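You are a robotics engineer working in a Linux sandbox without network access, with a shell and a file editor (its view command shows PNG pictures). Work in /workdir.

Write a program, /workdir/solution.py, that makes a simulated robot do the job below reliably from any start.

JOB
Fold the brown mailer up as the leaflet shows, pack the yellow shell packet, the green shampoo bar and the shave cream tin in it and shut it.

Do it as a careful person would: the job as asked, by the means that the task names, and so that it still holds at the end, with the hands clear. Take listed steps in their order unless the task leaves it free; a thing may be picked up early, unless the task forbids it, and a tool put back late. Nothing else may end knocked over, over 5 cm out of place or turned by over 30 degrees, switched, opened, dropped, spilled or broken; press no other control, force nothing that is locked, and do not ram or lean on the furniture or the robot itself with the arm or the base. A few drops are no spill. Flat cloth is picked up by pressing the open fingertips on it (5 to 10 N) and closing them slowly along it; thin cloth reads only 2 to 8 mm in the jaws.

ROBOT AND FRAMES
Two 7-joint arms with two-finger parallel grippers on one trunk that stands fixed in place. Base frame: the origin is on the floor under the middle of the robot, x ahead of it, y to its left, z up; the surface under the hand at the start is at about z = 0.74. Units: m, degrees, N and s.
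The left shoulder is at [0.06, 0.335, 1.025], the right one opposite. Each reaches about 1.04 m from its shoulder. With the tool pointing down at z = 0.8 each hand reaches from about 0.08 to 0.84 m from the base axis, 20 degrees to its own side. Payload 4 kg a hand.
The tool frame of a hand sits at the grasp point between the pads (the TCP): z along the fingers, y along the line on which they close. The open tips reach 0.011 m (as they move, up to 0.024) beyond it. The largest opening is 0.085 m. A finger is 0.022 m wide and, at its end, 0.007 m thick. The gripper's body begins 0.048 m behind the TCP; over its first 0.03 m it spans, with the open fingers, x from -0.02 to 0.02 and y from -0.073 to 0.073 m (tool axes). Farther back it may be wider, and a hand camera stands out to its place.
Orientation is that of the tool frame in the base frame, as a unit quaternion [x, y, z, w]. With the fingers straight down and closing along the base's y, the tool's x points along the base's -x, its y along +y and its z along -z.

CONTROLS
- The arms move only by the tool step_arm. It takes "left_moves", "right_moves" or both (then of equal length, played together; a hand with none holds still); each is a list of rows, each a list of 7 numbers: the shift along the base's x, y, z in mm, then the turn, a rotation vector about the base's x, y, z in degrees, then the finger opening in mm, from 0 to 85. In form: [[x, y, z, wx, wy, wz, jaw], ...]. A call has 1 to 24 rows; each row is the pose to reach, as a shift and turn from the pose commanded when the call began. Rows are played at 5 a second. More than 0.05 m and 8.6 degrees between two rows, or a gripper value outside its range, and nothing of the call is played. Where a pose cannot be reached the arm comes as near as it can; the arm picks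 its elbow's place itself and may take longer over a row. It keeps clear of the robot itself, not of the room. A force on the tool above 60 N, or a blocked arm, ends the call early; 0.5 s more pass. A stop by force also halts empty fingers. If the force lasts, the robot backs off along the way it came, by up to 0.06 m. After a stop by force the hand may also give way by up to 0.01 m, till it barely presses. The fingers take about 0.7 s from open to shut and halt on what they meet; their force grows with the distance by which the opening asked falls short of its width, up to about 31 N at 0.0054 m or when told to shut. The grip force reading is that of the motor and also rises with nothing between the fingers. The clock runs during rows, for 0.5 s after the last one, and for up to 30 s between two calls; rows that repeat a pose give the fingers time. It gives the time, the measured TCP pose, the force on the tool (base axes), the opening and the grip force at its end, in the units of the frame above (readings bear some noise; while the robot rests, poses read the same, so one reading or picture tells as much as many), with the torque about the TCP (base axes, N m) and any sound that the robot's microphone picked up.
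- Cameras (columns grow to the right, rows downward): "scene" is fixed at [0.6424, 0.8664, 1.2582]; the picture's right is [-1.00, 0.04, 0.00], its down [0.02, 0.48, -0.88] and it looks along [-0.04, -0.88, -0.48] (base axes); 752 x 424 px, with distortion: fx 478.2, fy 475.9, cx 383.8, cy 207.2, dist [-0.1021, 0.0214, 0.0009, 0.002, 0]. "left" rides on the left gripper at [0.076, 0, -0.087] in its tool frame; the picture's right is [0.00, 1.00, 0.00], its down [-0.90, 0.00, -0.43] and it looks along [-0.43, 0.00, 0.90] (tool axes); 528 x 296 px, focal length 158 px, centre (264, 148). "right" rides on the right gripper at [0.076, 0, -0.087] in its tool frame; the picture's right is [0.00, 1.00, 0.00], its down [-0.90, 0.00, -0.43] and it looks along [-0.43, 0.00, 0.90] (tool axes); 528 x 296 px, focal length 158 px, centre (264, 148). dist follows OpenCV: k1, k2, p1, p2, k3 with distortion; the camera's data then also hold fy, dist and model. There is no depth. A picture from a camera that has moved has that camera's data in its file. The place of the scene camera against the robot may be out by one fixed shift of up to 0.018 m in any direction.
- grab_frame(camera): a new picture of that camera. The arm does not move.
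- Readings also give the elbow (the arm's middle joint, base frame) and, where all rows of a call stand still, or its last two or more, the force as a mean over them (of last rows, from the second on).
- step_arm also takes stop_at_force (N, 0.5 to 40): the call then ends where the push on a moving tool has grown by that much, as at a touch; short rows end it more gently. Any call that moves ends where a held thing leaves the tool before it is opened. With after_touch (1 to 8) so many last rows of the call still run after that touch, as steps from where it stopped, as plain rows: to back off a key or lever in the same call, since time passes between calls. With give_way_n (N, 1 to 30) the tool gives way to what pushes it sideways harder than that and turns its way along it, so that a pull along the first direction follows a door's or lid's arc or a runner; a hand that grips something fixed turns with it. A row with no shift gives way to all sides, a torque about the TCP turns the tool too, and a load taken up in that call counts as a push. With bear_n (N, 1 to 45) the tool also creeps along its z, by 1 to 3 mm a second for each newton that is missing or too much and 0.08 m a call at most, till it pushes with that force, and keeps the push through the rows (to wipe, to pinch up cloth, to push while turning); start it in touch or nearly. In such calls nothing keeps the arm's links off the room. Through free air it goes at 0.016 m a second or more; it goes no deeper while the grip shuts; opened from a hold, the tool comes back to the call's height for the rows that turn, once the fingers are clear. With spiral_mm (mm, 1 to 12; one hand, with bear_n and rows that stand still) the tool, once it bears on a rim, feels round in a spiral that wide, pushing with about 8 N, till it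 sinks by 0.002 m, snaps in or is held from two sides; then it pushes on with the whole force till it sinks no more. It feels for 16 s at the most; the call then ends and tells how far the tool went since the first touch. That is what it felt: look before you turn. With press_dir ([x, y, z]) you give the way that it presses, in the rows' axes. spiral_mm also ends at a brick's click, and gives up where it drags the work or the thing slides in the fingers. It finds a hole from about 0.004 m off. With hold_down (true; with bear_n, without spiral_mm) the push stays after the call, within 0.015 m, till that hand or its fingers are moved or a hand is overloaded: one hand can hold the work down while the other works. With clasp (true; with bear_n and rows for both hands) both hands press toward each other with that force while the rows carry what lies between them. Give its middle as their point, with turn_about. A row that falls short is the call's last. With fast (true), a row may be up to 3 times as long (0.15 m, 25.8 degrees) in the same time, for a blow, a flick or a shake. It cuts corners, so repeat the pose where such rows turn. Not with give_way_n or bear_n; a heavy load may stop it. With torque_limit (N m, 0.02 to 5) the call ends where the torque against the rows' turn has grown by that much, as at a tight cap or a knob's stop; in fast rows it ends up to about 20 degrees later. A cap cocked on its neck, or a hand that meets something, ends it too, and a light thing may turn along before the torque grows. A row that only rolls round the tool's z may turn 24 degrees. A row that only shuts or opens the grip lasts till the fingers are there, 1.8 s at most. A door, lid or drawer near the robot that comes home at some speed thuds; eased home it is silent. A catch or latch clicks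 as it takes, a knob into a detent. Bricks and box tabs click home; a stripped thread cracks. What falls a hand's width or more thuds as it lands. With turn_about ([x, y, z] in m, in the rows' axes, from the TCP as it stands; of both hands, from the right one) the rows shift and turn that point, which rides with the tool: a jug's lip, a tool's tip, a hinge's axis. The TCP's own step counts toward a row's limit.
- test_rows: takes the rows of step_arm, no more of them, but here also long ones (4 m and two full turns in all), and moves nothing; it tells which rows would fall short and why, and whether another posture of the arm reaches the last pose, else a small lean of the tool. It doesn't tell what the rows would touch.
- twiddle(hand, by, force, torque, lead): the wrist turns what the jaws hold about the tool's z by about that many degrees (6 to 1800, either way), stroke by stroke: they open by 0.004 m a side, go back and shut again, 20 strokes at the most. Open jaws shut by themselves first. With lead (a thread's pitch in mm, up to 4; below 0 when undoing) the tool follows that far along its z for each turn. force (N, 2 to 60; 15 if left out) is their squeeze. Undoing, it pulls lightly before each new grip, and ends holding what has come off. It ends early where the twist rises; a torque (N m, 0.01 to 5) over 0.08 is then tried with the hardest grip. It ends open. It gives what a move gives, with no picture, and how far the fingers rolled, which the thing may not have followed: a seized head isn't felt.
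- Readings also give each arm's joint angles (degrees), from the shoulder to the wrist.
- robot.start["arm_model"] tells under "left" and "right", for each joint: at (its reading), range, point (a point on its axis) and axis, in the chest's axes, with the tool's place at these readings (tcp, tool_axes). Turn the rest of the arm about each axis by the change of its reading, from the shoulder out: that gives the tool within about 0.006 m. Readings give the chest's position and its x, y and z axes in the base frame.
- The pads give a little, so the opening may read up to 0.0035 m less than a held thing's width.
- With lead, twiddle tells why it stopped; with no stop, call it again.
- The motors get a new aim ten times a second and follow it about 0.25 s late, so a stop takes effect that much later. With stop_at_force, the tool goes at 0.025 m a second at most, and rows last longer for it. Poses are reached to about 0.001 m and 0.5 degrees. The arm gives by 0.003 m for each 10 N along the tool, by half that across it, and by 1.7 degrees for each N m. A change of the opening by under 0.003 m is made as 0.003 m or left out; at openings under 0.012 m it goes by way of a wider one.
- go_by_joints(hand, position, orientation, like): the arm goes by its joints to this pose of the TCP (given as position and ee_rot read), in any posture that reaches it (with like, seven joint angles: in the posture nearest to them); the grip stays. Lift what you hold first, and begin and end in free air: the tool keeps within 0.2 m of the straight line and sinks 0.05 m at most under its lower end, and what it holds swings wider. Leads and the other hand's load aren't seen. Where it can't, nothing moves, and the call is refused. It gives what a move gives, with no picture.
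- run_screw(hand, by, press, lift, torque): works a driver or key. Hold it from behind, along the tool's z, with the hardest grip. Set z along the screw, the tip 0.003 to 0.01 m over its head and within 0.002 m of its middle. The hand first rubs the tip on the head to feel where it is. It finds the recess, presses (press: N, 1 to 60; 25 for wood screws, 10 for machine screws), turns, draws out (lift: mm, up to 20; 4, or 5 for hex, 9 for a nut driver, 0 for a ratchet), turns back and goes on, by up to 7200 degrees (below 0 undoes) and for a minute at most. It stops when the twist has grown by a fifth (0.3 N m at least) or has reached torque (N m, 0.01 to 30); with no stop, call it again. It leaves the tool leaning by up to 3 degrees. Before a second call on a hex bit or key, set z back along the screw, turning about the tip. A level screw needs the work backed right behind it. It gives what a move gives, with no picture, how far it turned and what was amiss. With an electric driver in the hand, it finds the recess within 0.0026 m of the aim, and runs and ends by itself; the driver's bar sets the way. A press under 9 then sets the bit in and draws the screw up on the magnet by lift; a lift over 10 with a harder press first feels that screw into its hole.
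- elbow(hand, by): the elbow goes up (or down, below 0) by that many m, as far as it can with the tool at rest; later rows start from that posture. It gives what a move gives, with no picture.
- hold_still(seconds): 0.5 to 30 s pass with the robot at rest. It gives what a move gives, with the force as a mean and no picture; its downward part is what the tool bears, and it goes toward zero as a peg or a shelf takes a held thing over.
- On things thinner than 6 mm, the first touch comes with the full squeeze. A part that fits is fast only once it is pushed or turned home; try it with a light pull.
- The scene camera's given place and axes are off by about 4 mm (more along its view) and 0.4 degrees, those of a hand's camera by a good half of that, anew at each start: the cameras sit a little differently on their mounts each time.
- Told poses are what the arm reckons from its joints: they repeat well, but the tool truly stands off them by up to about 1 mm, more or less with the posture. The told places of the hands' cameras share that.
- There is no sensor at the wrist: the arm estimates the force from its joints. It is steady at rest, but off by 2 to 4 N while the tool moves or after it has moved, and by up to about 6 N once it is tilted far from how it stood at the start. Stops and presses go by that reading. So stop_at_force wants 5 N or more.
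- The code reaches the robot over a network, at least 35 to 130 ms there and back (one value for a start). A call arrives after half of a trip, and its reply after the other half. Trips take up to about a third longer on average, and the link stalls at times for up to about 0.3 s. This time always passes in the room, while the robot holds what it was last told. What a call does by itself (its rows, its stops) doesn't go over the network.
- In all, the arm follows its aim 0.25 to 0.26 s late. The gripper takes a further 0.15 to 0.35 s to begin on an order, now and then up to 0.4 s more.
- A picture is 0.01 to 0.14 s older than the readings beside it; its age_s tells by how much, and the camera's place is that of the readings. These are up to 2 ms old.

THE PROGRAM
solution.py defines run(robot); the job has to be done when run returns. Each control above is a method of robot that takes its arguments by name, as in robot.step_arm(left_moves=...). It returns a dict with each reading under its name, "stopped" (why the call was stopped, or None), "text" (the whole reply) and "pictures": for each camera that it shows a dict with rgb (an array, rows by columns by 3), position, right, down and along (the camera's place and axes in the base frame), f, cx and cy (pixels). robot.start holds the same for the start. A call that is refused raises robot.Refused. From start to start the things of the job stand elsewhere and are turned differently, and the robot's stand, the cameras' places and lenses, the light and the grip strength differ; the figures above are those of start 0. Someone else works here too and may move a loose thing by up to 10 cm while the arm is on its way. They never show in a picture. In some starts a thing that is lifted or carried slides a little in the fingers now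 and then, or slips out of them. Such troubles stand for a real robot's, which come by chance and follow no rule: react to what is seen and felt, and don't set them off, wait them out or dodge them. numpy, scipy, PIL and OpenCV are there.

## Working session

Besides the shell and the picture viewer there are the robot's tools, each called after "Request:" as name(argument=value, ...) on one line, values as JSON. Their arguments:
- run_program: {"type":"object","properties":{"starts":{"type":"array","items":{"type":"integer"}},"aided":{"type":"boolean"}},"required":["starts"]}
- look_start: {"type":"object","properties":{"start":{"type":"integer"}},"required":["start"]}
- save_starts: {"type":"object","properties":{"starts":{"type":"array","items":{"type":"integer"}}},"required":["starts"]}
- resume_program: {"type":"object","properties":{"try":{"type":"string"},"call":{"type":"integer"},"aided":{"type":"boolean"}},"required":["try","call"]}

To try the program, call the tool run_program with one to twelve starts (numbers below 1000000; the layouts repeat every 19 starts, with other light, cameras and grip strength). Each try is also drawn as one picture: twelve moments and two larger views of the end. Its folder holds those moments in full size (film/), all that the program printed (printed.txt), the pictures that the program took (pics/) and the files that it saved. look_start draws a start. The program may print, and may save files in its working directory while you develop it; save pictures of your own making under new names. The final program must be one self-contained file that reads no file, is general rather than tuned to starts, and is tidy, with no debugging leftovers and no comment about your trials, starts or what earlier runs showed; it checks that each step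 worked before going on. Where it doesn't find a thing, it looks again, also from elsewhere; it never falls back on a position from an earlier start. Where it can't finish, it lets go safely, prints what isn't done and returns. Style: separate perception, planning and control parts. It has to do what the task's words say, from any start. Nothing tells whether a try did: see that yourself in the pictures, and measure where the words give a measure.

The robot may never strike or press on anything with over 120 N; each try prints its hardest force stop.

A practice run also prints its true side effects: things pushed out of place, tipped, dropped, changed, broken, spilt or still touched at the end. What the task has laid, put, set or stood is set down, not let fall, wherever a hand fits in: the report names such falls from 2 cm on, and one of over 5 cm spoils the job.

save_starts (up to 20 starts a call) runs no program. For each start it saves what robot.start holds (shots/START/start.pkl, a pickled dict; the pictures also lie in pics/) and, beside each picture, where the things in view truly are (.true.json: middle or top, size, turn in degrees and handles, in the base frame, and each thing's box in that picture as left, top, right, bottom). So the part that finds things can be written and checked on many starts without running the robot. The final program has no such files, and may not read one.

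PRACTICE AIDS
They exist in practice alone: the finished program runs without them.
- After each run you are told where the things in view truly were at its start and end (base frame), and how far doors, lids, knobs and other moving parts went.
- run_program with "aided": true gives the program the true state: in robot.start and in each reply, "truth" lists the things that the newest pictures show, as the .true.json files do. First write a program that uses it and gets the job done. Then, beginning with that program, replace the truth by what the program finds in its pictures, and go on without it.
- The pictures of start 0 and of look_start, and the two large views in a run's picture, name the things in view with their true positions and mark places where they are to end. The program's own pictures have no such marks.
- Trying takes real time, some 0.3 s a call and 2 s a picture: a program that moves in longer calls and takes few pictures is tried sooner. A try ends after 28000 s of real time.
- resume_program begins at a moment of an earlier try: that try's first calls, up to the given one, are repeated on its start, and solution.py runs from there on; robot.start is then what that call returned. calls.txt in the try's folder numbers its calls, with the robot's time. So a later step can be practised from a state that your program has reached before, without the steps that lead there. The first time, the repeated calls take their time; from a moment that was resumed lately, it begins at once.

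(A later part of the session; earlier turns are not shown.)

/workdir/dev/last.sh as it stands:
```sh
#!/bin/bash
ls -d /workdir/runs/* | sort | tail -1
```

```bash
cd /workdir; cat dev/base.py
```

```text
import numpy as np, time, re
from scipy.spatial.transform import Rotation as Rot, Slerp
np.set_printoptions(precision=1,suppress=True,linewidth=200)
def unit(v): v=np.asarray(v,float); return v/np.linalg.norm(v)
def tipz(jaw):
    y=37.0-(85.4-jaw)/2
    return np.sqrt(57.5**2-y*y)-44.0+11.0
def ori(z,x):
    z=unit(z); x=np.asarray(x,float); x=unit(x-z*(x@z)); return np.c_[x,np.cross(z,x),z]
def rot(ax,deg): return Rot.from_rotvec(unit(ax)*deg,degrees=True).as_matrix()
X,Y,Z=np.eye(3)
def hand(cam,lean=0,toward=0):
    """cam: azimuth of tool x; the wrist leans by lean degrees toward the azimuth toward"""
    c=np.radians(cam); t=np.radians(toward)
    return rot([-np.sin(t),np.cos(t),0],lean)@ori([0,0,-1],[np.cos(c),np.sin(c),0])
SHORT={'back wall':'B','front wall':'F','left outer wall':'LO','right outer wall':'RO','left wall top':'LT','right wall top':'RT','left inner wall':'LI','right inner wall':'RI','left back ear':'LBE','right back ear':'RBE','left front ear':'LFE','right front ear':'RFE','lid':'LID','left lid wing':'LW','right lid wing':'RW','tuck flap':'T'}
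CEN={'F':((0,-94.5),''),'B':((0,94.5),''),'LID':((0,187.3),'B'),'LO':((-133.8,0),''),'RO':((133.8,0),''),'LT':((-172.7,0),'LO'),'RT':((172.7,0),'RO')}
MOCK=False
class Dev:
    strict=True; Q=True; E=False
    def __init__(s,robot):
        s.robot=robot; s.r=robot.start; s.n=0; s.ang={}; s.exp={}
        s.jaw={h:(0 if s.r[h+'_gripper_width']<0.004 else s.r[h+'_gripper_width']*1000) for h in ('left','right')}
        for h in s.jaw: s.jaw[h]=min(85,s.jaw[h])
        s.cmd={h:s.meas(h) for h in ('left','right')}
        s.o=np.zeros(3); s.R=np.eye(3); s.truth(); s.rebox()
    def truth(s):
        t=s.r.get('truth')
        if not t: return
        if isinstance(t,dict): t=t['things']
        s.things={x['name']:x for x in t}; s.fresh={}
        for x in t:
            if 'now' in x: s.fresh[SHORT[x['name'][13:]]]=x['now']
        s.ang.update(s.fresh)
    def rebox(s):
        m=getattr(s,'things',{}).get('brown mailer')
        if m: s.setbox(*s.fit())
    def fit(s):
        m=s.things['brown mailer']; A=[[0,0]]; B=[m['centre'][:2]]
        for k,x in s.things.items():
            c=SHORT.get(k[13:])
            if c in CEN and all(abs(s.ang.get(p,0))<1.5 for p in CEN[c][1].split()+[c]): A.append(CEN[c][0]); B.append(x['centre'][:2])
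        A=np.array(A,float); B=np.array(B)*1000
        if len(A)<3: return B[0,0],B[0,1],m['yaw']
        a=(A-A.mean(0))@[1,1j]; b=(B-B.mean(0))@[1,1j]; y=np.angle((b*a.conj()).sum()); o=B.mean(0)@[1,1j]-(A.mean(0)@[1,1j])*np.exp(1j*y)
        return o.real,o.imag,np.degrees(y)
    def setbox(s,x,y,yaw): s.o=np.array([x,y,740.]); s.R=rot(Z,yaw)
    def meas(s,h): return np.array(s.r[h+'_position'])*1000,Rot.from_quat(s.r[h+'_ee_rot']).as_matrix()
    def sync(s,h): s.cmd[h]=s.meas(h)
    def tip(s,h):
        p,R=s.meas(h); return s.R.T@(p+R[:,2]*tipz(s.jaw[h])-s.o)
    def force(s,h): return s.R.T@np.array(s.r[h+'_wrist_force'])
    def call(s,name,**k):
        s.r2=getattr(s.robot,name)(**k); s.n+=1
        if 'left_position' in s.r2: s.r=s.r2
        return s.r2
    def move(s,left=None,right=None,v=40,w=8,log=True,**opt):
        """waypoints: (tip point in box frame, tool axes in box frame, jaw[, offset of the point in tool axes from the tip middle])"""
        if 'press_dir' in opt: opt['press_dir']=[float(x) for x in s.R@unit(opt['press_dir'])]
        W={h:x for h,x in (('left',left),('right',right)) if x is not None}
        W={h:([x] if isinstance(x,tuple) else list(x)) for h,x in W.items()}
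        n=max(len(x) for x in W.values())
        for x in W.values(): x+= [x[-1]]*(n-len(x))
        last={h:(*s.cmd[h],s.jaw[h]) for h in W}; rows={h:[] for h in W}; exps=[]
        for i in range(n):
            tg={}
            for h in W:
                q,R,j=W[h][i][:3]; off=np.array(W[h][i][3] if len(W[h][i])>3 else [0,0,0.])
                R=s.R@R; p=s.o+s.R@np.asarray(q,float)-R@(off+Z*tipz(j)); tg[h]=(p,R,j)
            k=1
            for h in W:
                k=max(k,np.linalg.norm(tg[h][0]-last[h][0])/v,Rot.from_matrix(tg[h][1]@last[h][1].T).magnitude()*57.3/w)
            k=max(1,int(np.ceil(k-1e-6)))
            e0=dict(s.exp)
            for h in W:
                if len(W[h][i])>4: s.exp.update(W[h][i][4])
            exps+=[(e0,dict(s.exp),t) for t in np.arange(1,k+1)/k]
            for h in W:
                dv=Rot.from_matrix(tg[h][1]@last[h][1].T).as_rotvec()
                for a in np.arange(1,k+1)/k:
                    rows[h].append((last[h][0]+a*(tg[h][0]-last[h][0]),Rot.from_rotvec(dv*a).as_matrix()@last[h][1],last[h][2]+a*(tg[h][2]-last[h][2])))
            last=tg
        N=len(rows[h]); a=0
        while a<N:
            k={}
            for h in W:
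                p0,R0=s.cmd[h]
                k[h+'_moves']=[[*map(float,p-p0),*map(float,Rot.from_matrix(R@R0.T).as_rotvec(degrees=True)),float(np.clip(j,0,85))] for p,R,j in rows[h][a:a+24]]
            if MOCK: s.robot.box=(s.o,s.R); s.robot.exp=[(dict(e0),dict(e1),t) for e0,e1,t in exps[a:a+24]]
            r=s.call('step_arm',**k,**opt)
            odd=[l for l in r['text'].split('\n') if not l.startswith(('time_s','left_','right_','chest','left joints','right joints'))]
            short='out of reach' in r['text']; n=min(24,N-a); lost=r['stopped'] and 'left the tool' in r['stopped']
            if lost: n=max(0,int(re.search(r'row (\d+)',r['text']).group(1))-2)
            for h in W:
                if n: p,R,j=rows[h][a+n-1]; s.jaw[h]=j; s.cmd[h]=(p,R)
                if r['stopped'] or short or 'bear_n' in opt or 'give_way_n' in opt:
                    p,R=s.meas(h); f=R.T@np.array(r[h+'_wrist_force'])
                    s.cmd[h]=(p-R@(f*[.15,.15,.3]),R) if 'bear_n' in opt else (p,R)
            odd=[l for l in odd if 'changed by as much' not in l and 'left the tool' not in l]
            if odd: print('   !',' | '.join(odd)[:200])
            if short and s.strict: s.log(); raise RuntimeError('short')
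            a+=n
            if lost:
                print('   lost',a)
                gap=max(max(np.linalg.norm(rows[h][a][0]-s.cmd[h][0])/45,Rot.from_matrix(rows[h][a][1]@s.cmd[h][1].T).magnitude()*57.3/8) for h in W)
                if gap>1:
                    for h in W: rows[h].insert(a,((rows[h][a][0]+s.cmd[h][0])/2,Rot.from_matrix([rows[h][a][1],s.cmd[h][1]]).mean().as_matrix(),rows[h][a][2]))
                    exps.insert(a,exps[a]); N+=1
            elif r['stopped'] or short: break
        if log: s.log(list(W))
        return r
    def log(s,hs=('left','right'),tag=''):
        s.truth()
        if MOCK: return
        out=f'#{s.n} {s.r["time_s"]:.0f}s {tag}'
        for h in hs: out+=f" {h[0]}: tip{s.tip(h)} F{s.force(h)} w{s.r[h+'_gripper_width']*1000:.0f}"+(' q'+','.join(f'{x:.0f}' for x in s.r[h+'_joint angles']) if Dev.Q else '')
        if Dev.E:
            for h in hs:
                p,R=s.meas(h); out+=f" err{s.R.T@(p-s.cmd[h][0])}{s.R.T@Rot.from_matrix(R@s.cmd[h][1].T).as_rotvec(degrees=True)}"
        m=getattr(s,'things',{}).get('brown mailer')
        if m:
            f=s.fit(); out+=f" box{(s.R.T@(np.array([*f[:2],0])-s.o))[:2]} {f[2]:.1f}/{m['tilt']} "+' '.join(f'{k}{v:.0f}' for k,v in s.fresh.items() if abs(v)>=1)
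        print(re.sub(' +',' ',out).replace('[ ','[').replace(' ]',']'))
    def need(s,**k):
        for n,(a,b) in k.items():
            if not MOCK and not a<=s.ang.get(n,a)<=b: raise RuntimeError(f'{n}={s.ang[n]}')
    def pic(s,c='scene'):
        r=s.call('grab_frame',camera=c); return r['pictures'][c]
    def wait(s,t,log=True):
        s.call('hold_still',seconds=t)
        if log: s.log([],f'wait{t}')
    def pose(s,h):
        p,R=s.cmd[h]; return s.R.T@(p+R[:,2]*tipz(s.jaw[h])-s.o),s.R.T@R,s.jaw[h]
    def rel(s,h,*ds,**k):
        q,R,j=s.pose(h); return s.move(**{h:[(q+np.array(x),R,j) for x in ds]},**k)
    def press(s,h,n):
        f0=s.force(h); s.rel(h,[0,0,-30],stop_at_force=6,log=False); s.rel(h,*[[0,0,0]]*3,bear_n=n,hold_down=True,press_dir=[0,0,-1])
        f=(s.force(h)-f0)*[.6,.8,0]; s.rel(h,f/2,f,f,f,bear_n=n,hold_down=True,press_dir=[0,0,-1])
    def joints(s,h,q,R,like):
        R=s.R@R; p=s.o+s.R@np.asarray(q,float)-R@(Z*tipz(s.jaw[h]))
        s.call('go_by_joints',hand=h,position=[float(x) for x in p/1000],orientation=[float(x) for x in Rot.from_matrix(R).as_quat()],like=like)
        s.cmd[h]=(p,R); s.log([h])
```

```bash
cd /workdir; cat dev/lib.py; cat dev/st1.py; cat dev/mk.sh dev/show.sh; tail -20 solution.py
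```

```text
def dirv(az): return np.array([np.cos(np.radians(az)),np.sin(np.radians(az)),0])
def lowest(R,jaw,off):
    """height of the lowest fingertip corner relative to the point off"""
    c=np.array([[x,y,0] for x in(-11,11) for y in(-jaw/2-7,jaw/2+7)])
    return ((c-off)@R.T)[:,2].min()
def pry(d,h,E,az,side,r,w,touch=None,overlap=7,z0=0.8,rho=12,lean=35,adv=0,log=True):
    """E: edge point for the lifting finger; az: outward normal; side: direction (vector) toward the other finger; r: radius to hinge"""
    n=dirv(az); R0=hand(az+180); side=np.array(side,float); E=np.array([*E,0.]); s=-np.sign(R0[:,1]@side)
    def R(psi,ro,al):
        return rot(np.cross(Z,n),al)@rot(np.cross(Z,side),ro)@rot(np.cross(side,n),psi)@R0
    o1=np.array([11,s*(w/2+3.5),0]); span=w+7
    psi=np.degrees(2.6/span)
    def back(z): return r-np.sqrt(r*r-z*z)
    d.move(**{h:[(E+n*6+Z*25,R(psi,0,0),w,o1),(E+n*6+Z*5,R(psi,0,0),w,o1),(E+n*6+Z*5,R(psi,0,0),w,o1)]},log=False); d.sync(h)
    d.move(**{h:[(E+n*4+Z*z0,R(psi,0,0),w,o1),(E+n*(1 if touch else -overlap)+Z*z0,R(psi,0,0),w,o1)]},v=4,log=log and not touch)
    if touch:
        d.move(**{h:[(E-n*9+Z*z0,R(psi,0,0),w,o1)]},v=0.5,stop_at_force=touch,log=log)
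        p,Rm=d.cmd[h]; q=d.R.T@(p+Rm@(o1+Z*tipz(w))-d.o); overlap=(E-q)@n+1.5
        print('overlap',overlap)
    W=[]
    for t in np.linspace(0,1,7):
        M=R(psi,rho*t,5*t*t); z=z0-lowest(M,w,o1); W.append((E-n*(overlap+adv*t+back(z))+Z*z,M,w,o1))
    d.move(**{h:W},v=3,w=1.5,log=log)
    M=R(0,rho,5); o2=np.array([11,-s*(w/2+3.5),-span*np.tan(np.radians(rho))]); P=W[-1][0]+M@(o2-o1)
    W=[(W[-1][0],M,w,o1),(P-n*adv/4,R(-psi,rho,7),w,o2)]
    d.move(**{h:W},w=2,log=log)
    W=[]; zl=P[2]
    for t in np.linspace(0,1,7)[1:]:
        M=R(-psi*1.5,rho*(1-t),7+(lean-7)*t); z=max(zl,z0+.5-lowest(M,w,o2))
        W.append((E+side*span-n*(overlap*(1-t/2)+adv*1.25+back(z))+Z*z,M,w,o2))
    d.move(**{h:W},w=4,log=log)
    return W[-1]

O=np.zeros(3)
def reach(R,jaw,n,finger=0):
    """how far the finger ends stand out from the tip's middle against the direction n"""
    c=np.array([[x,sg*(jaw/2+y),z] for x in(-11,11) for sg in((finger,) if finger else(-1,1)) for y,z in((0,0),(7,0),(14.5,-6.5))])
    return (-(c@R.T)@n).max()
def on(P,n,R,jaw=0,exp={},gap=0):
    """fingertips against the outer face of a panel whose mid-plane passes P"""
    return (np.array(P)+n*(1.5+gap+reach(R,jaw,n)),R,jaw,O,exp)
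def cs(a): return np.cos(np.radians(a)),np.sin(np.radians(a))
def wall(sy,a,r,x):
    c,s=cs(a); return np.array([x,sy*(59+r*c),1.5+r*s]),np.array([0,sy*s,-c])
def aim(cam,u):
    """fingers pointing against u, camera as near as possible to the azimuth cam"""
    u=unit(u); return hand(cam,np.degrees(np.arccos(u[2])),np.degrees(np.arctan2(u[1],u[0])))
def start(d):
    d.joints('left',[-100,30,200],hand(90),[0,30,-30,85,20,70,-30])
    d.joints('right',[200,-100,200],hand(90),[0,30,-30,85,20,70,-30])
def front(d):
    d.move(left=([0,25,12],hand(90,20,90),85),right=([40,-150,80],hand(90),30))
    d.press('left',30); d.rebox()
    q,M,w,o=pry(d,'right',(18,-130),270,(1,0,0),71,30)
    W=[(q+[0,3,6],hand(90,38,270),0,[11,0,o[2]-3],{'F':22})]
    for a in (30,40,52):
        P,n=wall(-1,a,71,45); W.append((P+n*1.5,hand(90,38,270),0,[11,0,-13],{'F':a}))
    W+=[on(*wall(-1,a,60,30),hand(90,38-(a-60)/10,270),0,{'F':a}) for a in (60,75,90,105,120,135)]
    d.move(right=W)
    d.move(right=[on(*wall(-1,a,60,30),hand(90,30,270),0,{'F':min(a,148)},gap=min(0,148-a)*0) for a in (140,145,150,154,158)]); d.wait(5); d.log()
    d.move(right=[on(*wall(-1,a,60,30),hand(90,30,270),0,{'F':max(a,86)}) for a in (140,120,100,75)]+[([40,-110,100],hand(90,20,270),0)])
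    d.need(F=(80,95))
def back(d):
    d.rebox()
    d.move(left=[([0,40,40],hand(90,20,90),85),([-110,230,60],hand(0),16)],right=[([40,-110,110],hand(90,20,270),85)]*2,log=False); d.sync('left'); d.sync('right')
    d.move(right=[([0,-40,110],hand(90,20,270),85),([0,0,12],hand(90,20,270),85)])
    d.press('right',35); back2(d)
def back2(d):
    d.rebox()
    q,M,w,o=pry(d,'left',(-83,283),180,(0,-1,0),1e4,20,overlap=4.5,rho=13,adv=4)
    def side(a,lean):
        R=hand(0,lean,180); P,n=wall(1,a,207,-83); c,s=cs(a)
        return (P+n*(1.5+14.5*s+11*abs(c)/np.sin(np.radians(lean))),R,0,[0,0,-22],{'B':a})
    d.need(B=(2,10))
    d.move(left=[side(12,50),side(22,60),side(35,68),side(50,70),side(65,70),side(80,70),side(88,70)],w=5)
    d.move(left=[side(a,70) for a in (75,60,42)])
    d.need(B=(30,60))
    d.move(right=[([0,0,20],hand(90,20,270),85),([20,-40,110],hand(90,20,270),85),([200,-30,110],hand(0,20,0),85),([200,0,12],hand(0,20,0),85)])
    d.sync('right'); d.press('right',30); d.rebox()
    R=aim(0,(-.35,.42,.84))
    W=[side(a,70) for a in (55,70,85,100,118)]+[on(*wall(1,120,200,-55),R,0,{'B':120}),on(*wall(1,120,60,0),R,0,{'B':120})]
    d.move(left=W)
    d.move(left=[on(*wall(1,a,60,0),R,0,{'B':min(a,148)}) for a in (128,135,140,145,150,154,158)]); d.wait(5); d.log()
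    R2=aim(0,(-.6,.45,.66))
    d.move(left=[on(*wall(1,a,60,x),M,0,{'B':max(a,86)}) for a,x,M in ((140,0,R),(120,0,R),(100,0,R),(70,-10,R),(50,-30,R))]+[([-150,110,50],R2,0)])
    d.need(B=(80,95))
def hold_floor(d,sx):
    h='left' if sx>0 else 'right'; az=90+90*sx; R=hand(az)
    d.move(**{h:[([-sx*200,0,30],hand(az,20,az),85),([-sx*160,-10,100],R,14),([-sx*50,-10,100],R,14),([-sx*50,-5,12],R,14)]}); d.sync(h); d.press(h,30)
def ear(d,sx,sy):
    h='right' if sx>0 else 'left'; name='LR'[sx>0]+'FB'[sy>0]+'E'
    def at(f,r=29,gap=0):
        c,s=cs(f); az=sy*12*(1-min(1,f/130)); az=az if sx>0 else 180-az
        R=hand(az+180,50,az); n=np.array([sx*s,sy*c,0])
        return on([sx*(95+r*c),sy*(60-r*s),15],n,R,0,{name:f},gap)
    return at
def ears(d,sx,order):
    h='right' if sx>0 else 'left'
    for sy in order:
        d.rebox(); at=ear(d,sx,sy); name='LR'[sx>0]+'FB'[sy>0]+'E'
        a=at(0,gap=12); b=at(160); e={name:82}
        d.move(**{h:[(a[0]+[sx*35,0,15],*a[1:]),a]},log=False); d.sync(h)
        d.move(**{h:[at(f) for f in (0,20,40,60,80,100,120,135,146)]}); d.wait(3)
        W=[at(f) for f in (125,105)]+[(*at(80,gap=6)[:4],e)]; W.append((W[-1][0]+[sx*65,0,15],*W[-1][1:]))
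        d.move(**{h:W})
def chain(d,sx):
    h='right' if sx>0 else 'left'; az=90-90*sx; L='LR'[sx>0]; d.rebox()
    q,M,w,o=pry(d,h,(sx*245.5,9),az,(0,-1,0),147,15,overlap=4,rho=17)
    def outer(a,r): c,s=cs(a); return np.array([sx*(98.3+r*c),0,1.5+r*s]),np.array([sx*s,0,-c])
    R=hand(az+180,45,az); W=[]
    for a,k in((12,12),(20,16),(32,18),(45,20)):
        P,n=outer(a,147); W.append((P+n*1.5,R,0,[11,0,-k],{L+'O':a}))
    d.move(**{h:W},w=5)
    d.move(**{h:[on(*outer(a,r),R,0,{L+'O':a,L+'FE':90,L+'BE':90}) for a,r in((55,120),(65,100),(75,70),(85,60),(92,60))]}); d.wait(2)
def roll(d,sx):
    h='right' if sx>0 else 'left'; az=90-90*sx; L='LR'[sx>0]
    def outer(a,r): c,s=cs(a); return np.array([sx*(98.3+r*c),-10,1.5+r*s]),np.array([sx*s,0,-c])
    def Rr(l): return rot(X,15)@hand(90,l,az)
    d.move(**{h:[on(*outer(90,115),hand(az+180,40,az),0,{L+'O':90}),on(*outer(90,120),Rr(35),0,{L+'O':90})]})
    def at(g,lean,jaw=None,s=45):
        c,sn=cs(g); c1,s1=cs(min(g,90)); R=Rr(lean)
        P=np.array([sx*(98.3-7*s1-s*sn),-10,72.4+7*c1+s*c]); n=np.array([sx*c,0,sn]); f=1 if R[0,1]*sx<0 else -1
        tip=P+n*(1.5+reach(R,0,n,f))
        if jaw is None: jaw=(100.3-sx*tip[0])/cs(lean)[0]
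        return (tip,R,jaw,[0,f*jaw/2,0],{L+'T':min(g,90),L+'I':max(0,g-90)})
    for g,l,j in((20,35,10),(45,30,35),(70,25,55),(90,20,None),(110,12,None),(130,5,None),(150,0,None),(165,0,None),(180,0,None)):
        d.move(**{h:[at(g,l,j)]},v=10)
    d.move(**{h:[([sx*94.8,-10,28],Rr(0),4)]*4})
    d.move(**{h:[([sx*94.8,-10,28],Rr(0),30)]*3})
    d.move(**{h:[([sx*94.8,-30,110],Rr(0),30)]})

def all_ears(d):
    ears(d,-1,(1,-1))
    d.move(left=[([-200,-20,70],hand(0,20,180),0),([-200,0,70],hand(90,10,180),40),([-200,0,50],hand(180,20,180),85),([-200,0,12],hand(180,20,180),85)],
           right=[([200,0,50],hand(0,20,0),85),([200,0,70],hand(90,10,0),40),([200,0,60],hand(180,25,0),0),([190,20,50],hand(180,45,0),0)])
    d.sync('left'); d.sync('right'); d.press('left',30)
    ears(d,1,(1,-1))
#!/bin/sh
cat /workdir/dev/base.py /workdir/dev/lib.py - > /workdir/solution.py
#!/bin/sh
cat $(/workdir/dev/last.sh)/printed.txt | tr -s ' ' | sed -n "${1:-1},${2:-999}p"
        c,sn=cs(g); c1,s1=cs(min(g,90)); R=Rr(lean)
        P=np.array([sx*(98.3-7*s1-s*sn),-10,72.4+7*c1+s*c]); n=np.array([sx*c,0,sn]); f=1 if R[0,1]*sx<0 else -1
        tip=P+n*(1.5+reach(R,0,n,f))
        if jaw is None: jaw=(100.3-sx*tip[0])/cs(lean)[0]
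        return (tip,R,jaw,[0,f*jaw/2,0],{L+'T':min(g,90),L+'I':max(0,g-90)})
    for g,l,j in((20,35,10),(45,30,35),(70,25,55),(90,20,None),(110,12,None),(130,5,None),(150,0,None),(165,0,None),(180,0,None)):
        d.move(**{h:[at(g,l,j)]},v=10)
    d.move(**{h:[([sx*94.8,-10,28],Rr(0),4)]*4})
    d.move(**{h:[([sx*94.8,-10,28],Rr(0),30)]*3})
    d.move(**{h:[([sx*94.8,-30,110],Rr(0),30)]})

def all_ears(d):
    ears(d,-1,(1,-1))
    d.move(left=[([-200,-20,70],hand(0,20,180),0),([-200,0,70],hand(90,10,180),40),([-200,0,50],hand(180,20,180),85),([-200,0,12],hand(180,20,180),85)],
           right=[([200,0,50],hand(0,20,0),85),([200,0,70],hand(90,10,0),40),([200,0,60],hand(180,25,0),0),([190,20,50],hand(180,45,0),0)])
    d.sync('left'); d.sync('right'); d.press('left',30)
    ears(d,1,(1,-1))
def run(robot):
    d=Dev(robot); back2(d)
    print('ears'); all_ears(d); print('chain'); hold_floor(d,1); chain(d,1); roll(d,1)
```

```bash
cd /workdir; dev/last.sh; ls $(dev/last.sh) $(dev/last.sh)/film; dev/show.sh | cut -c1-260
```

```text
/workdir/runs/026_start12
/workdir/runs/026_start12:
calls.txt
film
film.png
printed.txt
solution.py

/workdir/runs/026_start12/film:
00_58s.png
01_75s.png
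02_83s.png
03_98s.png
04_104s.png
05_117s.png
06_127s.png
07_143s.png
08_152s.png
09_170s.png
10_182s.png
11_198s.png
#2 62s l: tip[-94.2 270.8 0.4] F[-4.7 -0.1 0.8] w20 q-2,75,-40,34,40,79,75 box[0. 0.] -89.7/0 F88 RFE-23 LFE-23
#3 65s l: tip[-90.8 271.9 4.7] F[-4.5 0.9 -0.8] w20 q-10,66,-40,63,43,51,63 box[0. 0.5] -90.3/0 F88 B1 LID1 RFE-23 LFE-23
#4 67s l: tip[-90.6 270.2 4.4] F[-6.2 -0.7 1.3] w20 q-12,65,-40,65,42,49,54 box[0.1 0.8] -90.6/0 F88 B1 LID1 RFE-23 LFE-23
#5 70s l: tip[-84.9 268.2 7.5] F[-4.6 -0.6 0.4] w20 q-21,83,-58,37,24,73,80 box[0.1 0.7] -90.7/0 F88 B4 LID3 RFE-23 LFE-23
#6 75s l: tip[-62.4 83.6 199.] F[-4. -0.1 1.5] w0 q-54,80,-79,85,6,60,90 box[0.1 0.9] -91.0/0 F88 B82 LID9 RFE-23 LFE-23
#7 77s l: tip[-62.8 227.3 117.9] F[-4.3 -1.9 0.9] w0 q-34,91,-75,45,8,77,97 box[0.1 0.9] -91.0/0 F88 B40 LID1 RFE-23 LFE-23
 lost 2
#9 82s r: tip[200.3 0.5 11.8] F[-0.2 -2.6 -0.8] w85 q12,46,-14,105,-23,25,-90 box[4.2 -7.9] -90.4/0 RFE-23 LID1 B38 F88
#11 85s r: tip[199.8 1.3 5.] F[1.6 -5.4 26.6] w86 q12,47,-13,104,-23,25,-90 box[3.2 -7.9] -90.4/0 RFE-23 LID1 B38 F88
#12 86s r: tip[199.8 1.3 5.] F[-0.9 -2.2 28.7] w86 q12,47,-13,104,-23,25,-90 box[3.2 -7.9] -90.4/0 RFE-23 LID1 B38 F88
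#13 91s l: tip[-0.9 37.6 57.6] F[-1.4 0.5 1.9] w0 q-16,67,-54,70,20,77,62 box[0. 0.] -90.4/0 B117 LID1 F88 RFE-23
#14 93s l: tip[-0.8 14. 41.1] F[-0.4 9.4 21.3] w0 q-18,66,-54,78,21,71,61 box[-0.1 -1.] -90.0/0 B142 LID1 RBE-8 F88 RFE-23 LBE-8
#15 98s wait5 box[-0.1 -1.] -90.0/0 B149 F86 RBE-30 LBE-30 RFE-23
#15 98s l: tip[-0.8 10.1 35.7] F[-0. 5.7 12.] w0 q-18,67,-53,79,21,70,61 r: tip[196.4 11.4 4.9] F[-1.1 -2.2 30.2] w86 q12,47,-13,104,-23,25,-90 box[-0.1 -1.] -90.0/0 B149 F86 RBE-30 LBE-30 RFE-23
#16 102s l: tip[-149.5 110.1 49.4] F[-2.1 -1.1 -0.1] w0 q-26,83,-56,37,17,104,86 box[-0.2 -1.] -90.0/0 LBE-12 RBE-12 RFE-23 B84
ears
#18 106s l: tip[-79.3 31.2 15.7] F[-7.2 -1.7 2.7] w0 q-53,78,-62,100,20,41,91 box[3. -1.4] -89.8/0 LBE130 LO-1 RBE-12 LW68 B77 LFE-23 RFE-23 LI1
#19 110s wait3 box[3. -1.2] -89.9/0 LBE130 LO-1 RBE-12 LW69 B77 LFE-23 RFE-23 LI1
#20 112s l: tip[-177.8 34.2 30.1] F[-2.5 0.1 1.] w0 q-59,79,-64,88,19,61,100 box[3. -1.2] -89.9/0 LI1 LBE73 RBE-12 RFE-23 LW37 LFE-23
#22 117s l: tip[-78.4 -31. 14.5] F[-4.9 -0.5 0.6] w0 q-58,76,-60,112,22,33,90 box[3. 12.4] -92.9/1 LFE-43 LBE73 RBE-12 F79 RFE-23 B79
#23 120s wait3 box[3. 12.] -92.9/1 LFE-43 LBE73 RBE-12 F79 RFE-23 B79
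#24 122s l: tip[-179.3 -33. 29.9] F[-2.4 -1. 1.2] w0 q-71,75,-62,108,21,45,96 box[3. 12.] -92.9/0 LFE-36 RBE-12 RFE-23 LBE73 LW37
#26 129s l: tip[-199.4 0.9 11.4] F[0.4 -1.7 0.] w85 q-21,43,-6,110,-27,35,-51 r: tip[192.2 15.5 40.8] F[-1.5 -1.6 -1.1] w0 q-33,73,-66,108,42,24,51 box[3.6 3.2] -93.6/0 RBE-12 LFE-30 LBE73 RFE-23 LW37
#28 132s l: tip[-199.3 3.6 4.1] F[-0.2 -3. 29.5] w86 q-21,44,-7,111,-27,33,-50 box[3.6 3.2] -93.6/0 RBE-12 LFE-30 LBE73 RFE-23 LW37
#29 133s l: tip[-199.3 3.6 4.1] F[0.2 -1.3 30.8] w86 q-21,44,-7,111,-27,33,-50 box[3.6 3.2] -93.6/0 RBE-12 LFE-30 LBE73 RFE-23 LW37
#31 137s r: tip[80.4 30.7 15.9] F[1.5 -2.1 -0.4] w0 q-18,74,-57,106,41,6,45 box[-1.1 -1.5] -93.8/0 RBE128 B75 RW69 RFE-23 LFE-30 LBE73
#32 140s wait3 box[-1.1 -1.5] -93.8/0 RBE128 B75 RW70 RFE-23 LFE-30 LBE73
#33 143s r: tip[179.2 35.6 29.1] F[-0.7 -1.8 -2.] w0 q-35,80,-68,106,43,25,55 box[-1.1 -1.5] -93.8/0 RBE72 LFE-30 LBE73 RW38 RFE-23 LW37
 lost 6
#36 148s r: tip[85. -32.6 13.8] F[13.2 -3.3 0.2] w0 q-13,68,-50,117,28,-7,52 box[-19.8 16.9] -90.5/0 RFE-100 LFE-30 RBE72 LBE73 F108 RW37
#37 152s wait3 box[-20.5 16.9] -90.5/0 RFE-100 LFE-30 RBE72 LBE73 F108 RW37
#38 153s r: tip[178.6 -34.7 30.] F[-2.2 -0.4 -1.2] w0 q-29,66,-51,127,33,-8,53 box[-19.6 17.4] -90.1/0 LFE-30 RFE-56 LBE73 RBE72 LW37 RW37
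chain
#39 156s l: tip[-50.9 -2.5 25.7] F[-2.8 0.8 39.8] w14 q24,38,9,106,-11,37,-94 box[-18.5 16.8] -90.2/0 F94 LBE73 B77 LFE-30 RFE-56 LW37
#41 158s l: tip[-50.7 -0.8 6.9] F[-0.4 -0.5 0.3] w14 q23,41,8,107,-12,35,-93 box[-18.5 16.8] -90.2/0 F86 B77 LBE73 LFE-30 RFE-56 RBE72
#42 160s l: tip[-50. 3.8 0.6] F[-2.8 0.7 24.5] w16 q23,41,8,107,-13,33,-93 box[-17.6 15.3] -90.0/0 F84 B77 LBE73 RFE-56 LFE-30 RBE72
#44 164s r: tip[256.6 -0.2 2.] F[2.8 -1.2 3.1] w15 q9,49,-30,97,34,43,40 box[0. 0.] -90.0/0 F84 B77 LBE73 LFE-30 RBE72 LW37
#45 168s r: tip[253.3 -0.5 5.7] F[0.5 -0.1 -1.6] w15 q26,39,-7,117,52,11,16 box[0. 0.] -90.0/0 F84 B77 LBE73 LFE-30 RBE72 LW37
#46 170s r: tip[252.4 -3.1 5.] F[-0.3 1.1 0.1] w15 q28,39,-3,119,46,5,7 box[0. 0.] -90.0/0 F84 B77 LBE73 LFE-30 RBE72 LW37
#47 173s r: tip[248.7 -3.9 9.7] F[-0.5 -2.4 -2.9] w15 q-30,66,-58,109,40,24,40 box[0. 0.] -90.0/0 F84 B77 LBE73 LFE-30 RBE72 LW37
 ! the right upper arm leant on something, up to 9 N
#48 175s r: tip[196.3 -0.5 82.9] F[-0.5 -0.5 -1.7] w0 q-32,68,-70,108,38,27,48 box[0. 0.] -90.0/0 F84 B77 LBE73 LFE-30 RW37 RBE72
#49 176s r: tip[105.2 0.3 62.2] F[-0.3 -1.3 -0.7] w0 q-18,68,-63,104,39,18,42 box[0. 0.] -90.0/0 RBE72 F84 B77 LBE73 RW37 RFE-56 LFE-30
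#50 179s wait2 box[0. 0.] -90.0/0 RBE72 F84 B77 LBE73 RW37 RFE-56 LFE-30
#51 182s r: tip[108.6 -9.8 122.3] F[0.2 -1.4 -1.7] w0 q-1,39,-41,114,-2,6,-20 box[0. 0.] -90.0/0 F84 B77 LBE73 RW37 LFE-30 RBE72 RFE-56
#52 183s r: tip[90.4 -8.9 121.5] F[-0.2 -1.8 -1.8] w10 q3,39,-40,112,-2,6,-22 box[0.1 -0.] -90.0/0 F84 B77 RW37 LBE73 LFE-30 RBE72 RFE-56 LW37
#53 184s r: tip[80.7 -8. 104.7] F[-0.1 -1.2 -0.1] w36 q14,37,-28,109,-4,8,-26 box[0. 0.] -90.0/0 F84 B77 RW37 LBE73 RBE72 LFE-30 RFE-56
#54 186s r: tip[76.5 -6.9 83.1] F[0.6 -1. -1.1] w56 q25,38,-18,107,-4,10,-30 box[0. 0.] -90.0/0 F84 RBE72 B77 LBE73 RW37 RFE-56 LFE-30
#55 187s r: tip[73.4 -7.5 67.9] F[0.3 -1.2 -1.3] w59 q35,39,-8,104,-3,13,-35 box[0.2 -0.] -90.0/0 F84 RBE72 B77 LBE73 RFE-56 RW37 LFE-30
#56 188s r: tip[74.4 -8.2 55.6] F[-0.1 -0.7 0.1] w54 q47,40,3,99,-1,22,-42 box[0.2 -0.] -90.0/0 F84 RBE72 B77 LBE73 RFE-56 RW37 LFE-30
#57 190s r: tip[78. -9.6 44.7] F[-0.6 0.7 0.3] w46 q54,43,10,94,1,29,-48 box[0.2 -0.] -90.0/0 F84 RBE72 RFE-56 B77 LBE73 LFE-30 RW37
#58 191s r: tip[83.5 -9.9 35.5] F[-1.1 1. -1.] w34 q58,46,14,90,2,35,-51 box[0.2 -0.] -90.0/0 RBE72 F84 RFE-56 B77 LBE73 LFE-30 RW37
#59 192s r: tip[89.3 -10.2 30.2] F[-1.7 -0.1 -0.3] w23 q58,46,14,92,2,34,-51 box[0.2 -0.] -90.0/0 RBE72 F84 RFE-56 B77 LBE73 LFE-30 RW37
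#60 193s r: tip[95.3 -9.7 28.1] F[-1.8 0.1 -0.4] w11 q58,45,14,93,2,33,-51 box[0.2 -0.] -90.0/0 RBE72 F84 RFE-56 B77 LBE73 LFE-30 RW37
#61 195s r: tip[95.4 -10. 28.5] F[-1.9 0.2 -0.3] w3 q58,45,14,93,2,33,-51 box[0.2 -0.] -90.0/0 RBE72 F84 RFE-56 B77 LBE73 LFE-30 RW37
#62 197s r: tip[95.3 -10.3 28.6] F[-1.6 0.6 0.1] w30 q58,45,14,93,2,32,-51 box[0.2 -0.] -90.0/0 RBE72 F84 RFE-56 B77 LBE73 LFE-30 RW37
#63 198s r: tip[95.5 -30.2 110.8] F[0.2 -1.5 -0.7] w30 q60,36,15,92,4,42,-52 box[0.1 -0.] -90.0/0 F84 B77 LBE73 LFE-30 RW37 RFE-56 RBE72 LW37
```

```bash
cd /workdir; cat dev/shape.py dev/mock.py dev/kin.py; ls; ls start0 start0/pics
```

```text
import numpy as np, cv2
from scipy.spatial.transform import Rotation as Rot
from scipy.spatial import ConvexHull
X,Y,Z=np.eye(3)
def rot(ax,deg): return Rot.from_rotvec(np.asarray(ax,float)/np.linalg.norm(ax)*deg,degrees=True).as_matrix()
def tipz(jaw):
    y=37.0-(85.4-jaw)/2
    return np.sqrt(57.5**2-y*y)-44.0+11.0
def boxv(x0,x1,y0,y1,z0,z1): return np.array([[x,y,z] for x in(x0,x1) for y in(y0,y1) for z in(z0,z1)],float)
def link(a,b,r,hx):
    t=np.arange(8)*np.pi/4
    return np.array([[x,c[0]+r*np.cos(u),c[1]+r*np.sin(u)] for c in (a,b) for u in t for x in(-hx,hx)])
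def cyl(r,z0,z1): return np.array([[r*np.cos(u),r*np.sin(u),z] for u in np.arange(12)*np.pi/6 for z in(z0,z1)])
class Poly:
    def __init__(s,name,V):
        s.name=name; h=ConvexHull(V); s.V=V[h.vertices]; s.eq=np.unique(np.round(h.equations,5),axis=0)
        s.faces=[]; pts=[]
        for e in s.eq:
            f=s.V[abs(s.V@e[:3]+e[3])<.02]
            if len(f)<3: continue
            c=f.mean(0); u=f[0]-c; u/=np.linalg.norm(u); v=np.cross(e[:3],u)
            f=f[np.argsort(np.arctan2((f-c)@v,(f-c)@u))]; s.faces.append(f)
            for a,b in zip(f,np.roll(f,1,0)):
                n=int(np.linalg.norm(a-b)/3)+1; pts.append(a+(b-a)*np.arange(n)[:,None]/n)
        s.pts=np.unique(np.round(np.vstack(pts),1),axis=0); s.c=s.V.mean(0); s.r=np.linalg.norm(s.V-s.c,axis=1).max()
    def sd(s,P): return (P@s.eq[:,:3].T+s.eq[:,3]).max(1)
_H={}
def hand_parts(jaw):
    jaw=round(jaw)
    if jaw in _H: return _H[jaw]
    t=tipz(jaw); h=jaw/2; P=[]
    ang=np.arctan2(t-11+44,37-(85.4-jaw)/2)-np.arctan2(44,37)
    de=(30.6+31.5*np.cos(ang)+4.1*np.sin(ang),-83.5+31.5*np.sin(ang)-4.1*np.cos(ang))
    for sg,n in ((1,'+'),(-1,'-')):
        m=np.array([1,sg,1])
        P+= [Poly('pad'+n,boxv(-11,11,h,h+7,t-37.5,t)*m),Poly('back'+n,boxv(-11,11,h+7,h+14.5,t-42,t-6.5)*m),
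             Poly('foll'+n,link((h+7.5,t-44.5),(h+25.5,t-51),6.5,13.5)*m),Poly('spring'+n,link((13.2,-77.5),(h+7.5,t-44.5),6.5,19.5)*m),
             Poly('coup'+n,link((h+25.5,t-51),de,6.5,11)*m),Poly('drv'+n,link((30.6,-83.5),de,6.5,6)*m)]
    P+=[Poly('palm',np.vstack([boxv(-15,15,-16,16,-64,-63),boxv(-17,17,-43,43,-92,-88),cyl(37.5,-105,-104)])),Poly('wrist',cyl(39,-250,-104)),
        Poly('wrist2',cyl(46,-355,-250)),Poly('camera',np.array([[x,y,z] for x,z in((100,-111),(90,-87),(66,-97),(77,-122)) for y in(-13,13)],float)),
        Poly('stalk',np.array([[x,y,z] for x,z in((36,-125),(36,-135),(72,-108),(72,-116)) for y in(-8,8)],float)),
        Poly('vision',boxv(35,80,-46,46,-168,-142)),Poly('backbox',boxv(-57,-33,-19,19,-127,-86))]
    _H[jaw]=P; return P
T=3.0
def rect(x0,x1,y0,y1): return [(x0,y0),(x1,y0),(x1,y1),(x0,y1)]
def mir(p,sx,sy): return [(x*sx,y*sy) for x,y in p]
EAR=[(95,61.5),(146,61.5),(150,65),(150,112),(125,126),(95,127.5)]
WING=[(87,131),(100,134),(120,145),(135,160),(150,180),(150,216),(87,238)]
PANELS={'base':(None,None,None,rect(-98.3,98.3,-59,59)),
 'F':('base',(0,-59),(-1,0,0),rect(-95,95,-130,-59)),'B':('base',(0,59),(1,0,0),rect(-95,95,59,130)),
 'LID':('B',(0,130),(1,0,0),rect(-87,87,130,244.6)),
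 'T':('LID',(0,244.6),(1,0,0),[(-83,244.6),(83,244.6),(83,290),(77,304),(64,309),(-64,309),(-77,304),(-83,290)])}
for n,sx in(('L',-1),('R',1)):
    ax=(0,-sx,0)
    PANELS[n+'FE']=('F',(95*sx,0),ax,mir(EAR,sx,-1)); PANELS[n+'BE']=('B',(95*sx,0),ax,mir(EAR,sx,1))
    PANELS[n+'O']=('base',(98.3*sx,0),ax,mir(rect(98.3,169.2,-60,60),sx,1))
    PANELS[n+'T']=(n+'O',(169.2*sx,0),ax,mir(rect(169.2,176.2,-56,56),sx,1))
    PANELS[n+'I']=(n+'T',(176.2*sx,0),ax,mir([(176.2,-55.5),(245.5,-53),(245.5,53),(176.2,55.5)],sx,1))
    PANELS[n+'W']=('LID',(87*sx,0),ax,mir(WING,sx,1))
PP={k:Poly(k,np.array([[x,y,z] for x,y in v[3] for z in(0,T)],float)) for k,v in PANELS.items()}
def frames(ang):
    F={}
    for k,(par,pv,ax,_) in PANELS.items():
        if par is None: F[k]=(np.eye(3),np.zeros(3)); continue
        R,t=F[par]; r=rot(ax,ang.get(k,0)); p=np.array([*pv,T/2]); F[k]=(R@r,t+R@(p-r@p))
    return F
def box_bodies(ang): return [(PP[k],R,t) for k,(R,t) in frames(ang).items()]
def hand_bodies(p,R,jaw): return [(P,R,p) for P in hand_parts(jaw)]
def dist(a,b,far=15):
    (A,Ra,ta),(B,Rb,tb)=a,b
    if np.linalg.norm(Ra@A.c+ta-Rb@B.c-tb)>A.r+B.r+far: return 1e3
    R=Rb.T@Ra; t=Rb.T@(ta-tb)
    V=A.V@R.T+t
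    if (V@B.eq[:,:3].T+B.eq[:,3]).min(0).max()>far: return 1e3
    return min(B.sd(A.pts@R.T+t).min(),A.sd((B.pts-t)@R).min())
def near(As,Bs,lim=3):
    out=[]
    for a in As:
        for b in Bs:
            d=dist(a,b,lim+1)
            if d<lim: out.append((round(float(d),1),a[0].name,b[0].name))
    return sorted(out)
def low(As): return min((round(float((P.V@R.T+t)[:,2].min()),1),P.name) for P,R,t in As)
def render(groups,az=-70,el=25,c=(0,20,90),s=1.0,size=(520,420)):
    a,e=np.radians([az,el]); v=np.array([np.cos(a)*np.cos(e),np.sin(a)*np.cos(e),np.sin(e)]); r=np.array([-np.sin(a),np.cos(a),0]); u=np.cross(v,r)
    W,H=size; im=np.full((H,W,3),235,np.uint8); zb=np.full((H,W),-1e9); gx,gy=np.meshgrid(np.arange(W),np.arange(H))
    for bodies,col in groups:
        for P,R,t in bodies:
            for f in P.faces:
                f=f@R.T+t-c; n=np.cross(f[1]-f[0],f[2]-f[0]); n/=np.linalg.norm(n)+1e-9
                if n@v<=1e-3: continue
                q=np.c_[W/2+s*f@r,H/2-s*f@u]; m=np.zeros((H,W),np.uint8); qi=np.round(q).astype(np.int32)
                cv2.fillConvexPoly(m,qi,1); cv2.polylines(m,[qi],True,2)
                k=np.linalg.lstsq(np.c_[q,np.ones(len(q))],f@v,rcond=None)[0]; i=m>0
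                z=np.clip(k[0]*gx[i]+k[1]*gy[i]+k[2],(f@v).min(),(f@v).max()); ok=z>zb[i]-.3
                ys,xs=gy[i][ok],gx[i][ok]; zb[ys,xs]=z[ok]
                im[ys,xs]=(np.array(col)*(0.6+0.4*abs(n@np.array([.3,-.5,.81]))))*np.where(m[ys,xs]==2,.55,1)[:,None]
    return im
import sys,pickle,json,numpy as np,importlib.util
sys.path.insert(0,'/workdir/dev')
from kin import *; import shape as S
class Mock:
    class Refused(Exception): pass
    def __init__(s,start=0,q=None,things=None):
        d=pickle.load(open(f'/workdir/shots/{start}/start.pkl','rb')); s.A=arms(start); s.d=d
        s.q=q or {h:np.array(d[h+'_joint angles']) for h in s.A}; s.cmd={h:s.A[h].fk(s.q[h])[:2] for h in s.A}; s.jaw={h:85 for h in s.A}
        s.things=things or [x for x in json.load(open(f'/workdir/shots/{start}/pics/000_scene.true.json'))['things'] if 'now' not in x]
        s.t=0; s.n=0; s.start=dict(d,**s.reply()); s.start['pictures']=d['pictures']
    def reply(s,text='',stopped=None):
        r={'stopped':stopped,'text':'time_s: 0'+text,'time_s':s.t,'truth':s.things,'pictures':{}}
        for h in s.A:
            p,R=s.cmd[h]; r.update({h+'_position':list(p/1000),h+'_ee_rot':list(Rot.from_matrix(R).as_quat()),h+'_wrist_force':[0,0,0],h+'_mean force':[0,0,0],h+'_gripper_width':s.jaw[h]/1000,h+'_finger_force':0,h+'_joint angles':list(np.round(s.q[h]))})
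        return r
    def bodies(s,h): return S.hand_bodies(*s.cmd[h],s.jaw[h])
    def step_arm(s,left_moves=None,right_moves=None,**o):
        s.n+=1; M={h:np.array(m,float) for h,m in(('left',left_moves),('right',right_moves)) if m is not None}; c0=dict(s.cmd); warn={}; hit={}
        for i in range(len(next(iter(M.values())))):
            s.t+=.2
            for h,m in M.items():
                p=c0[h][0]+m[i,:3]; R=Rot.from_rotvec(m[i,3:6],degrees=True).as_matrix()@c0[h][1]
                lo=S.low(S.hand_bodies(p,R,m[i,6]))
                if 'stop_at_force' in o and lo[0]<743 and p[2]<s.cmd[h][0][2]-.5:
                    p[2]+=743-lo[0]; s.cmd[h]=(p,R); return s.reply(stopped='changed by as much')
                s.q[h],e,a=s.A[h].ik(s.q[h],p,R); s.cmd[h]=(p,R); s.jaw[h]=m[i,6]
                if e>2 or a>1: warn[h+' reach']=f'{h} reach row {i} {e:.0f}mm {a:.0f}deg q={np.round(s.q[h])}'
                if lo[0]<738 or (lo[0]<748 and lo[1][:3] not in('pad','bac')): warn[h+' low']=f'{h} low {lo} row {i}'
                el=s.A[h].fk(s.q[h])[2][3]
                if el[2]<900: warn[h+' elbow']=f'{h} elbow {np.round(el)}'
            if getattr(s,'exp',None):
                e0,e1,t=s.exp[i]; ang={k:e0.get(k,0)*(1-t)+v*t for k,v in e1.items()}; o_,R_=s.box
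                B=[(P,R_@R,o_+R_@p) for P,R,p in S.box_bodies(ang)]; s.B=B
                for h in s.A:
                    for dd,a,b in S.near(s.bodies(h),B,2):
                        if a[:4] in('pad+','pad-','back') and a!='backbox' and (dd>-1.5 or not ang): continue
                        key=h[0]+':'+a+'/'+b
                        if key not in hit or dd<hit[key][0]: hit[key]=(dd,i)
            n=S.near(s.bodies('left'),s.bodies('right'),10)
            if n and n[0][0]<warn.get('d',(99,))[0]: warn['d']=n[0]+(i,)
        s.t+=.5
        if warn or hit: print('   MOCK',s.n,*warn.values(),*[f'{k}={v[0]}@{v[1]}' for k,v in sorted(hit.items(),key=lambda x:x[1])[:7]])
        return s.reply()
    def go_by_joints(s,hand,position,orientation,like=None):
        s.n+=1; p=np.array(position)*1000; R=Rot.from_quat(orientation).as_matrix()
        s.q[hand],e,a=s.A[hand].ik(like if like is not None else s.q[hand],p,R,200); s.cmd[hand]=(p,R); s.t+=4
        if e>2: print('   MOCK gbj short',e)
        return s.reply()
    def hold_still(s,seconds): s.n+=1; s.t+=seconds; return s.reply()
    def grab_frame(s,camera): s.n+=1; return {'pictures':{camera:s.d['pictures'][camera]},'stopped':None,'text':''}
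if __name__=='__main__':
    sp=importlib.util.spec_from_file_location('sol','/workdir/solution.py'); m=importlib.util.module_from_spec(sp); sp.loader.exec_module(m)
    m.MOCK=True; r=Mock(int(sys.argv[1]) if len(sys.argv)>1 else 0); m.run(r); print('time',r.t,{h:np.round(r.q[h]) for h in r.q})
import numpy as np, pickle
from scipy.spatial.transform import Rotation as Rot
class Arm:
    def __init__(s,m,chest=(0,0,1.0249)):
        s.at=np.array(m['at']); s.rng=np.array(m['range']); s.P=(np.array(m['point'])+chest)*1000
        s.A=np.array(m['axis']); s.A/=np.linalg.norm(s.A,axis=1)[:,None]
        s.t=(np.array(m['tcp'])+chest)*1000; s.R=Rot.from_matrix(np.array(m['tool_axes']).T).as_matrix()
    def fk(s,q):
        R=np.eye(3); t=np.zeros(3); P=[];A=[]
        for i in range(7):
            P.append(R@s.P[i]+t); A.append(R@s.A[i])
            a=s.A[i]; th=np.radians(q[i]-s.at[i]); K=np.array([[0,-a[2],a[1]],[a[2],0,-a[0]],[-a[1],a[0],0]])
            r=np.eye(3)+np.sin(th)*K+(1-np.cos(th))*K@K
            t=t+R@(s.P[i]-r@s.P[i]); R=R@r
        return R@s.t+t,R@s.R,np.array(P),np.array(A)
    def ik(s,q,p,R,n=30,pull=0.0):
        q=np.array(q,float); lo=s.rng[:,0]+2; hi=s.rng[:,1]-2
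        for it in range(n):
            t,M,P,A=s.fk(q)
            e=np.r_[(p-t)/300,Rot.from_matrix(R@M.T).as_rotvec()]
            if np.linalg.norm(e)<3e-4 and it>2: break
            J=np.vstack([np.cross(A,t-P).T/300,A.T]); w=np.ones(7)
            for k in range(3):
                Jw=J*w; Ji=Jw.T@np.linalg.inv(Jw@Jw.T+1e-4*np.eye(6)); dq=Ji@e
                if it<3:
                    g=np.clip((lo+25-q)/25,0,1)-np.clip((q-hi+25)/25,0,1)
                    dq=dq+(np.diag(w)-Ji@Jw)@g*0.03
                dq=np.degrees(dq); bad=((q+dq<lo)|(q+dq>hi))&(w>0)&((q<=lo+.01)|(q>=hi-.01))
                if not bad.any(): break
                w[bad]=0
            q=np.clip(q+dq*min(1,12/max(1e-9,abs(dq).max())),lo,hi)
        t,M,P,A=s.fk(q)
        return q,np.linalg.norm(p-t),Rot.from_matrix(R@M.T).magnitude()*57.3
def arms(start=0):
    d=pickle.load(open(f'/workdir/shots/{start}/start.pkl','rb'))
    return {h:Arm(d['arm_model'][h]) for h in ('left','right')}
if __name__=='__main__':
    A=arms(); np.set_printoptions(precision=1,suppress=True)
    for h in A:
        print(h,A[h].fk(np.zeros(7))[2],A[h].fk(np.zeros(7))[3],A[h].fk(np.zeros(7))[:2])
    print(A['left'].fk([-24.1, 76.9, -98.9, 104.4, 77.6, 93.2, 105.9])[0])
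    for i in range(19):
        d=pickle.load(open(f'/workdir/shots/{i}/start.pkl','rb'))
        print(i,d['left_position'],d['left_ee_rot'],d['left_joint angles'],d['right_position'],d['right_joint angles'],d['chest position'][2])
dev
pics
runs
shots
solution.py
start0
tmp
start0:
pics

start0/pics:
000_left.json
000_left.png
000_right.json
000_right.png
000_scene.json
000_scene.png
```

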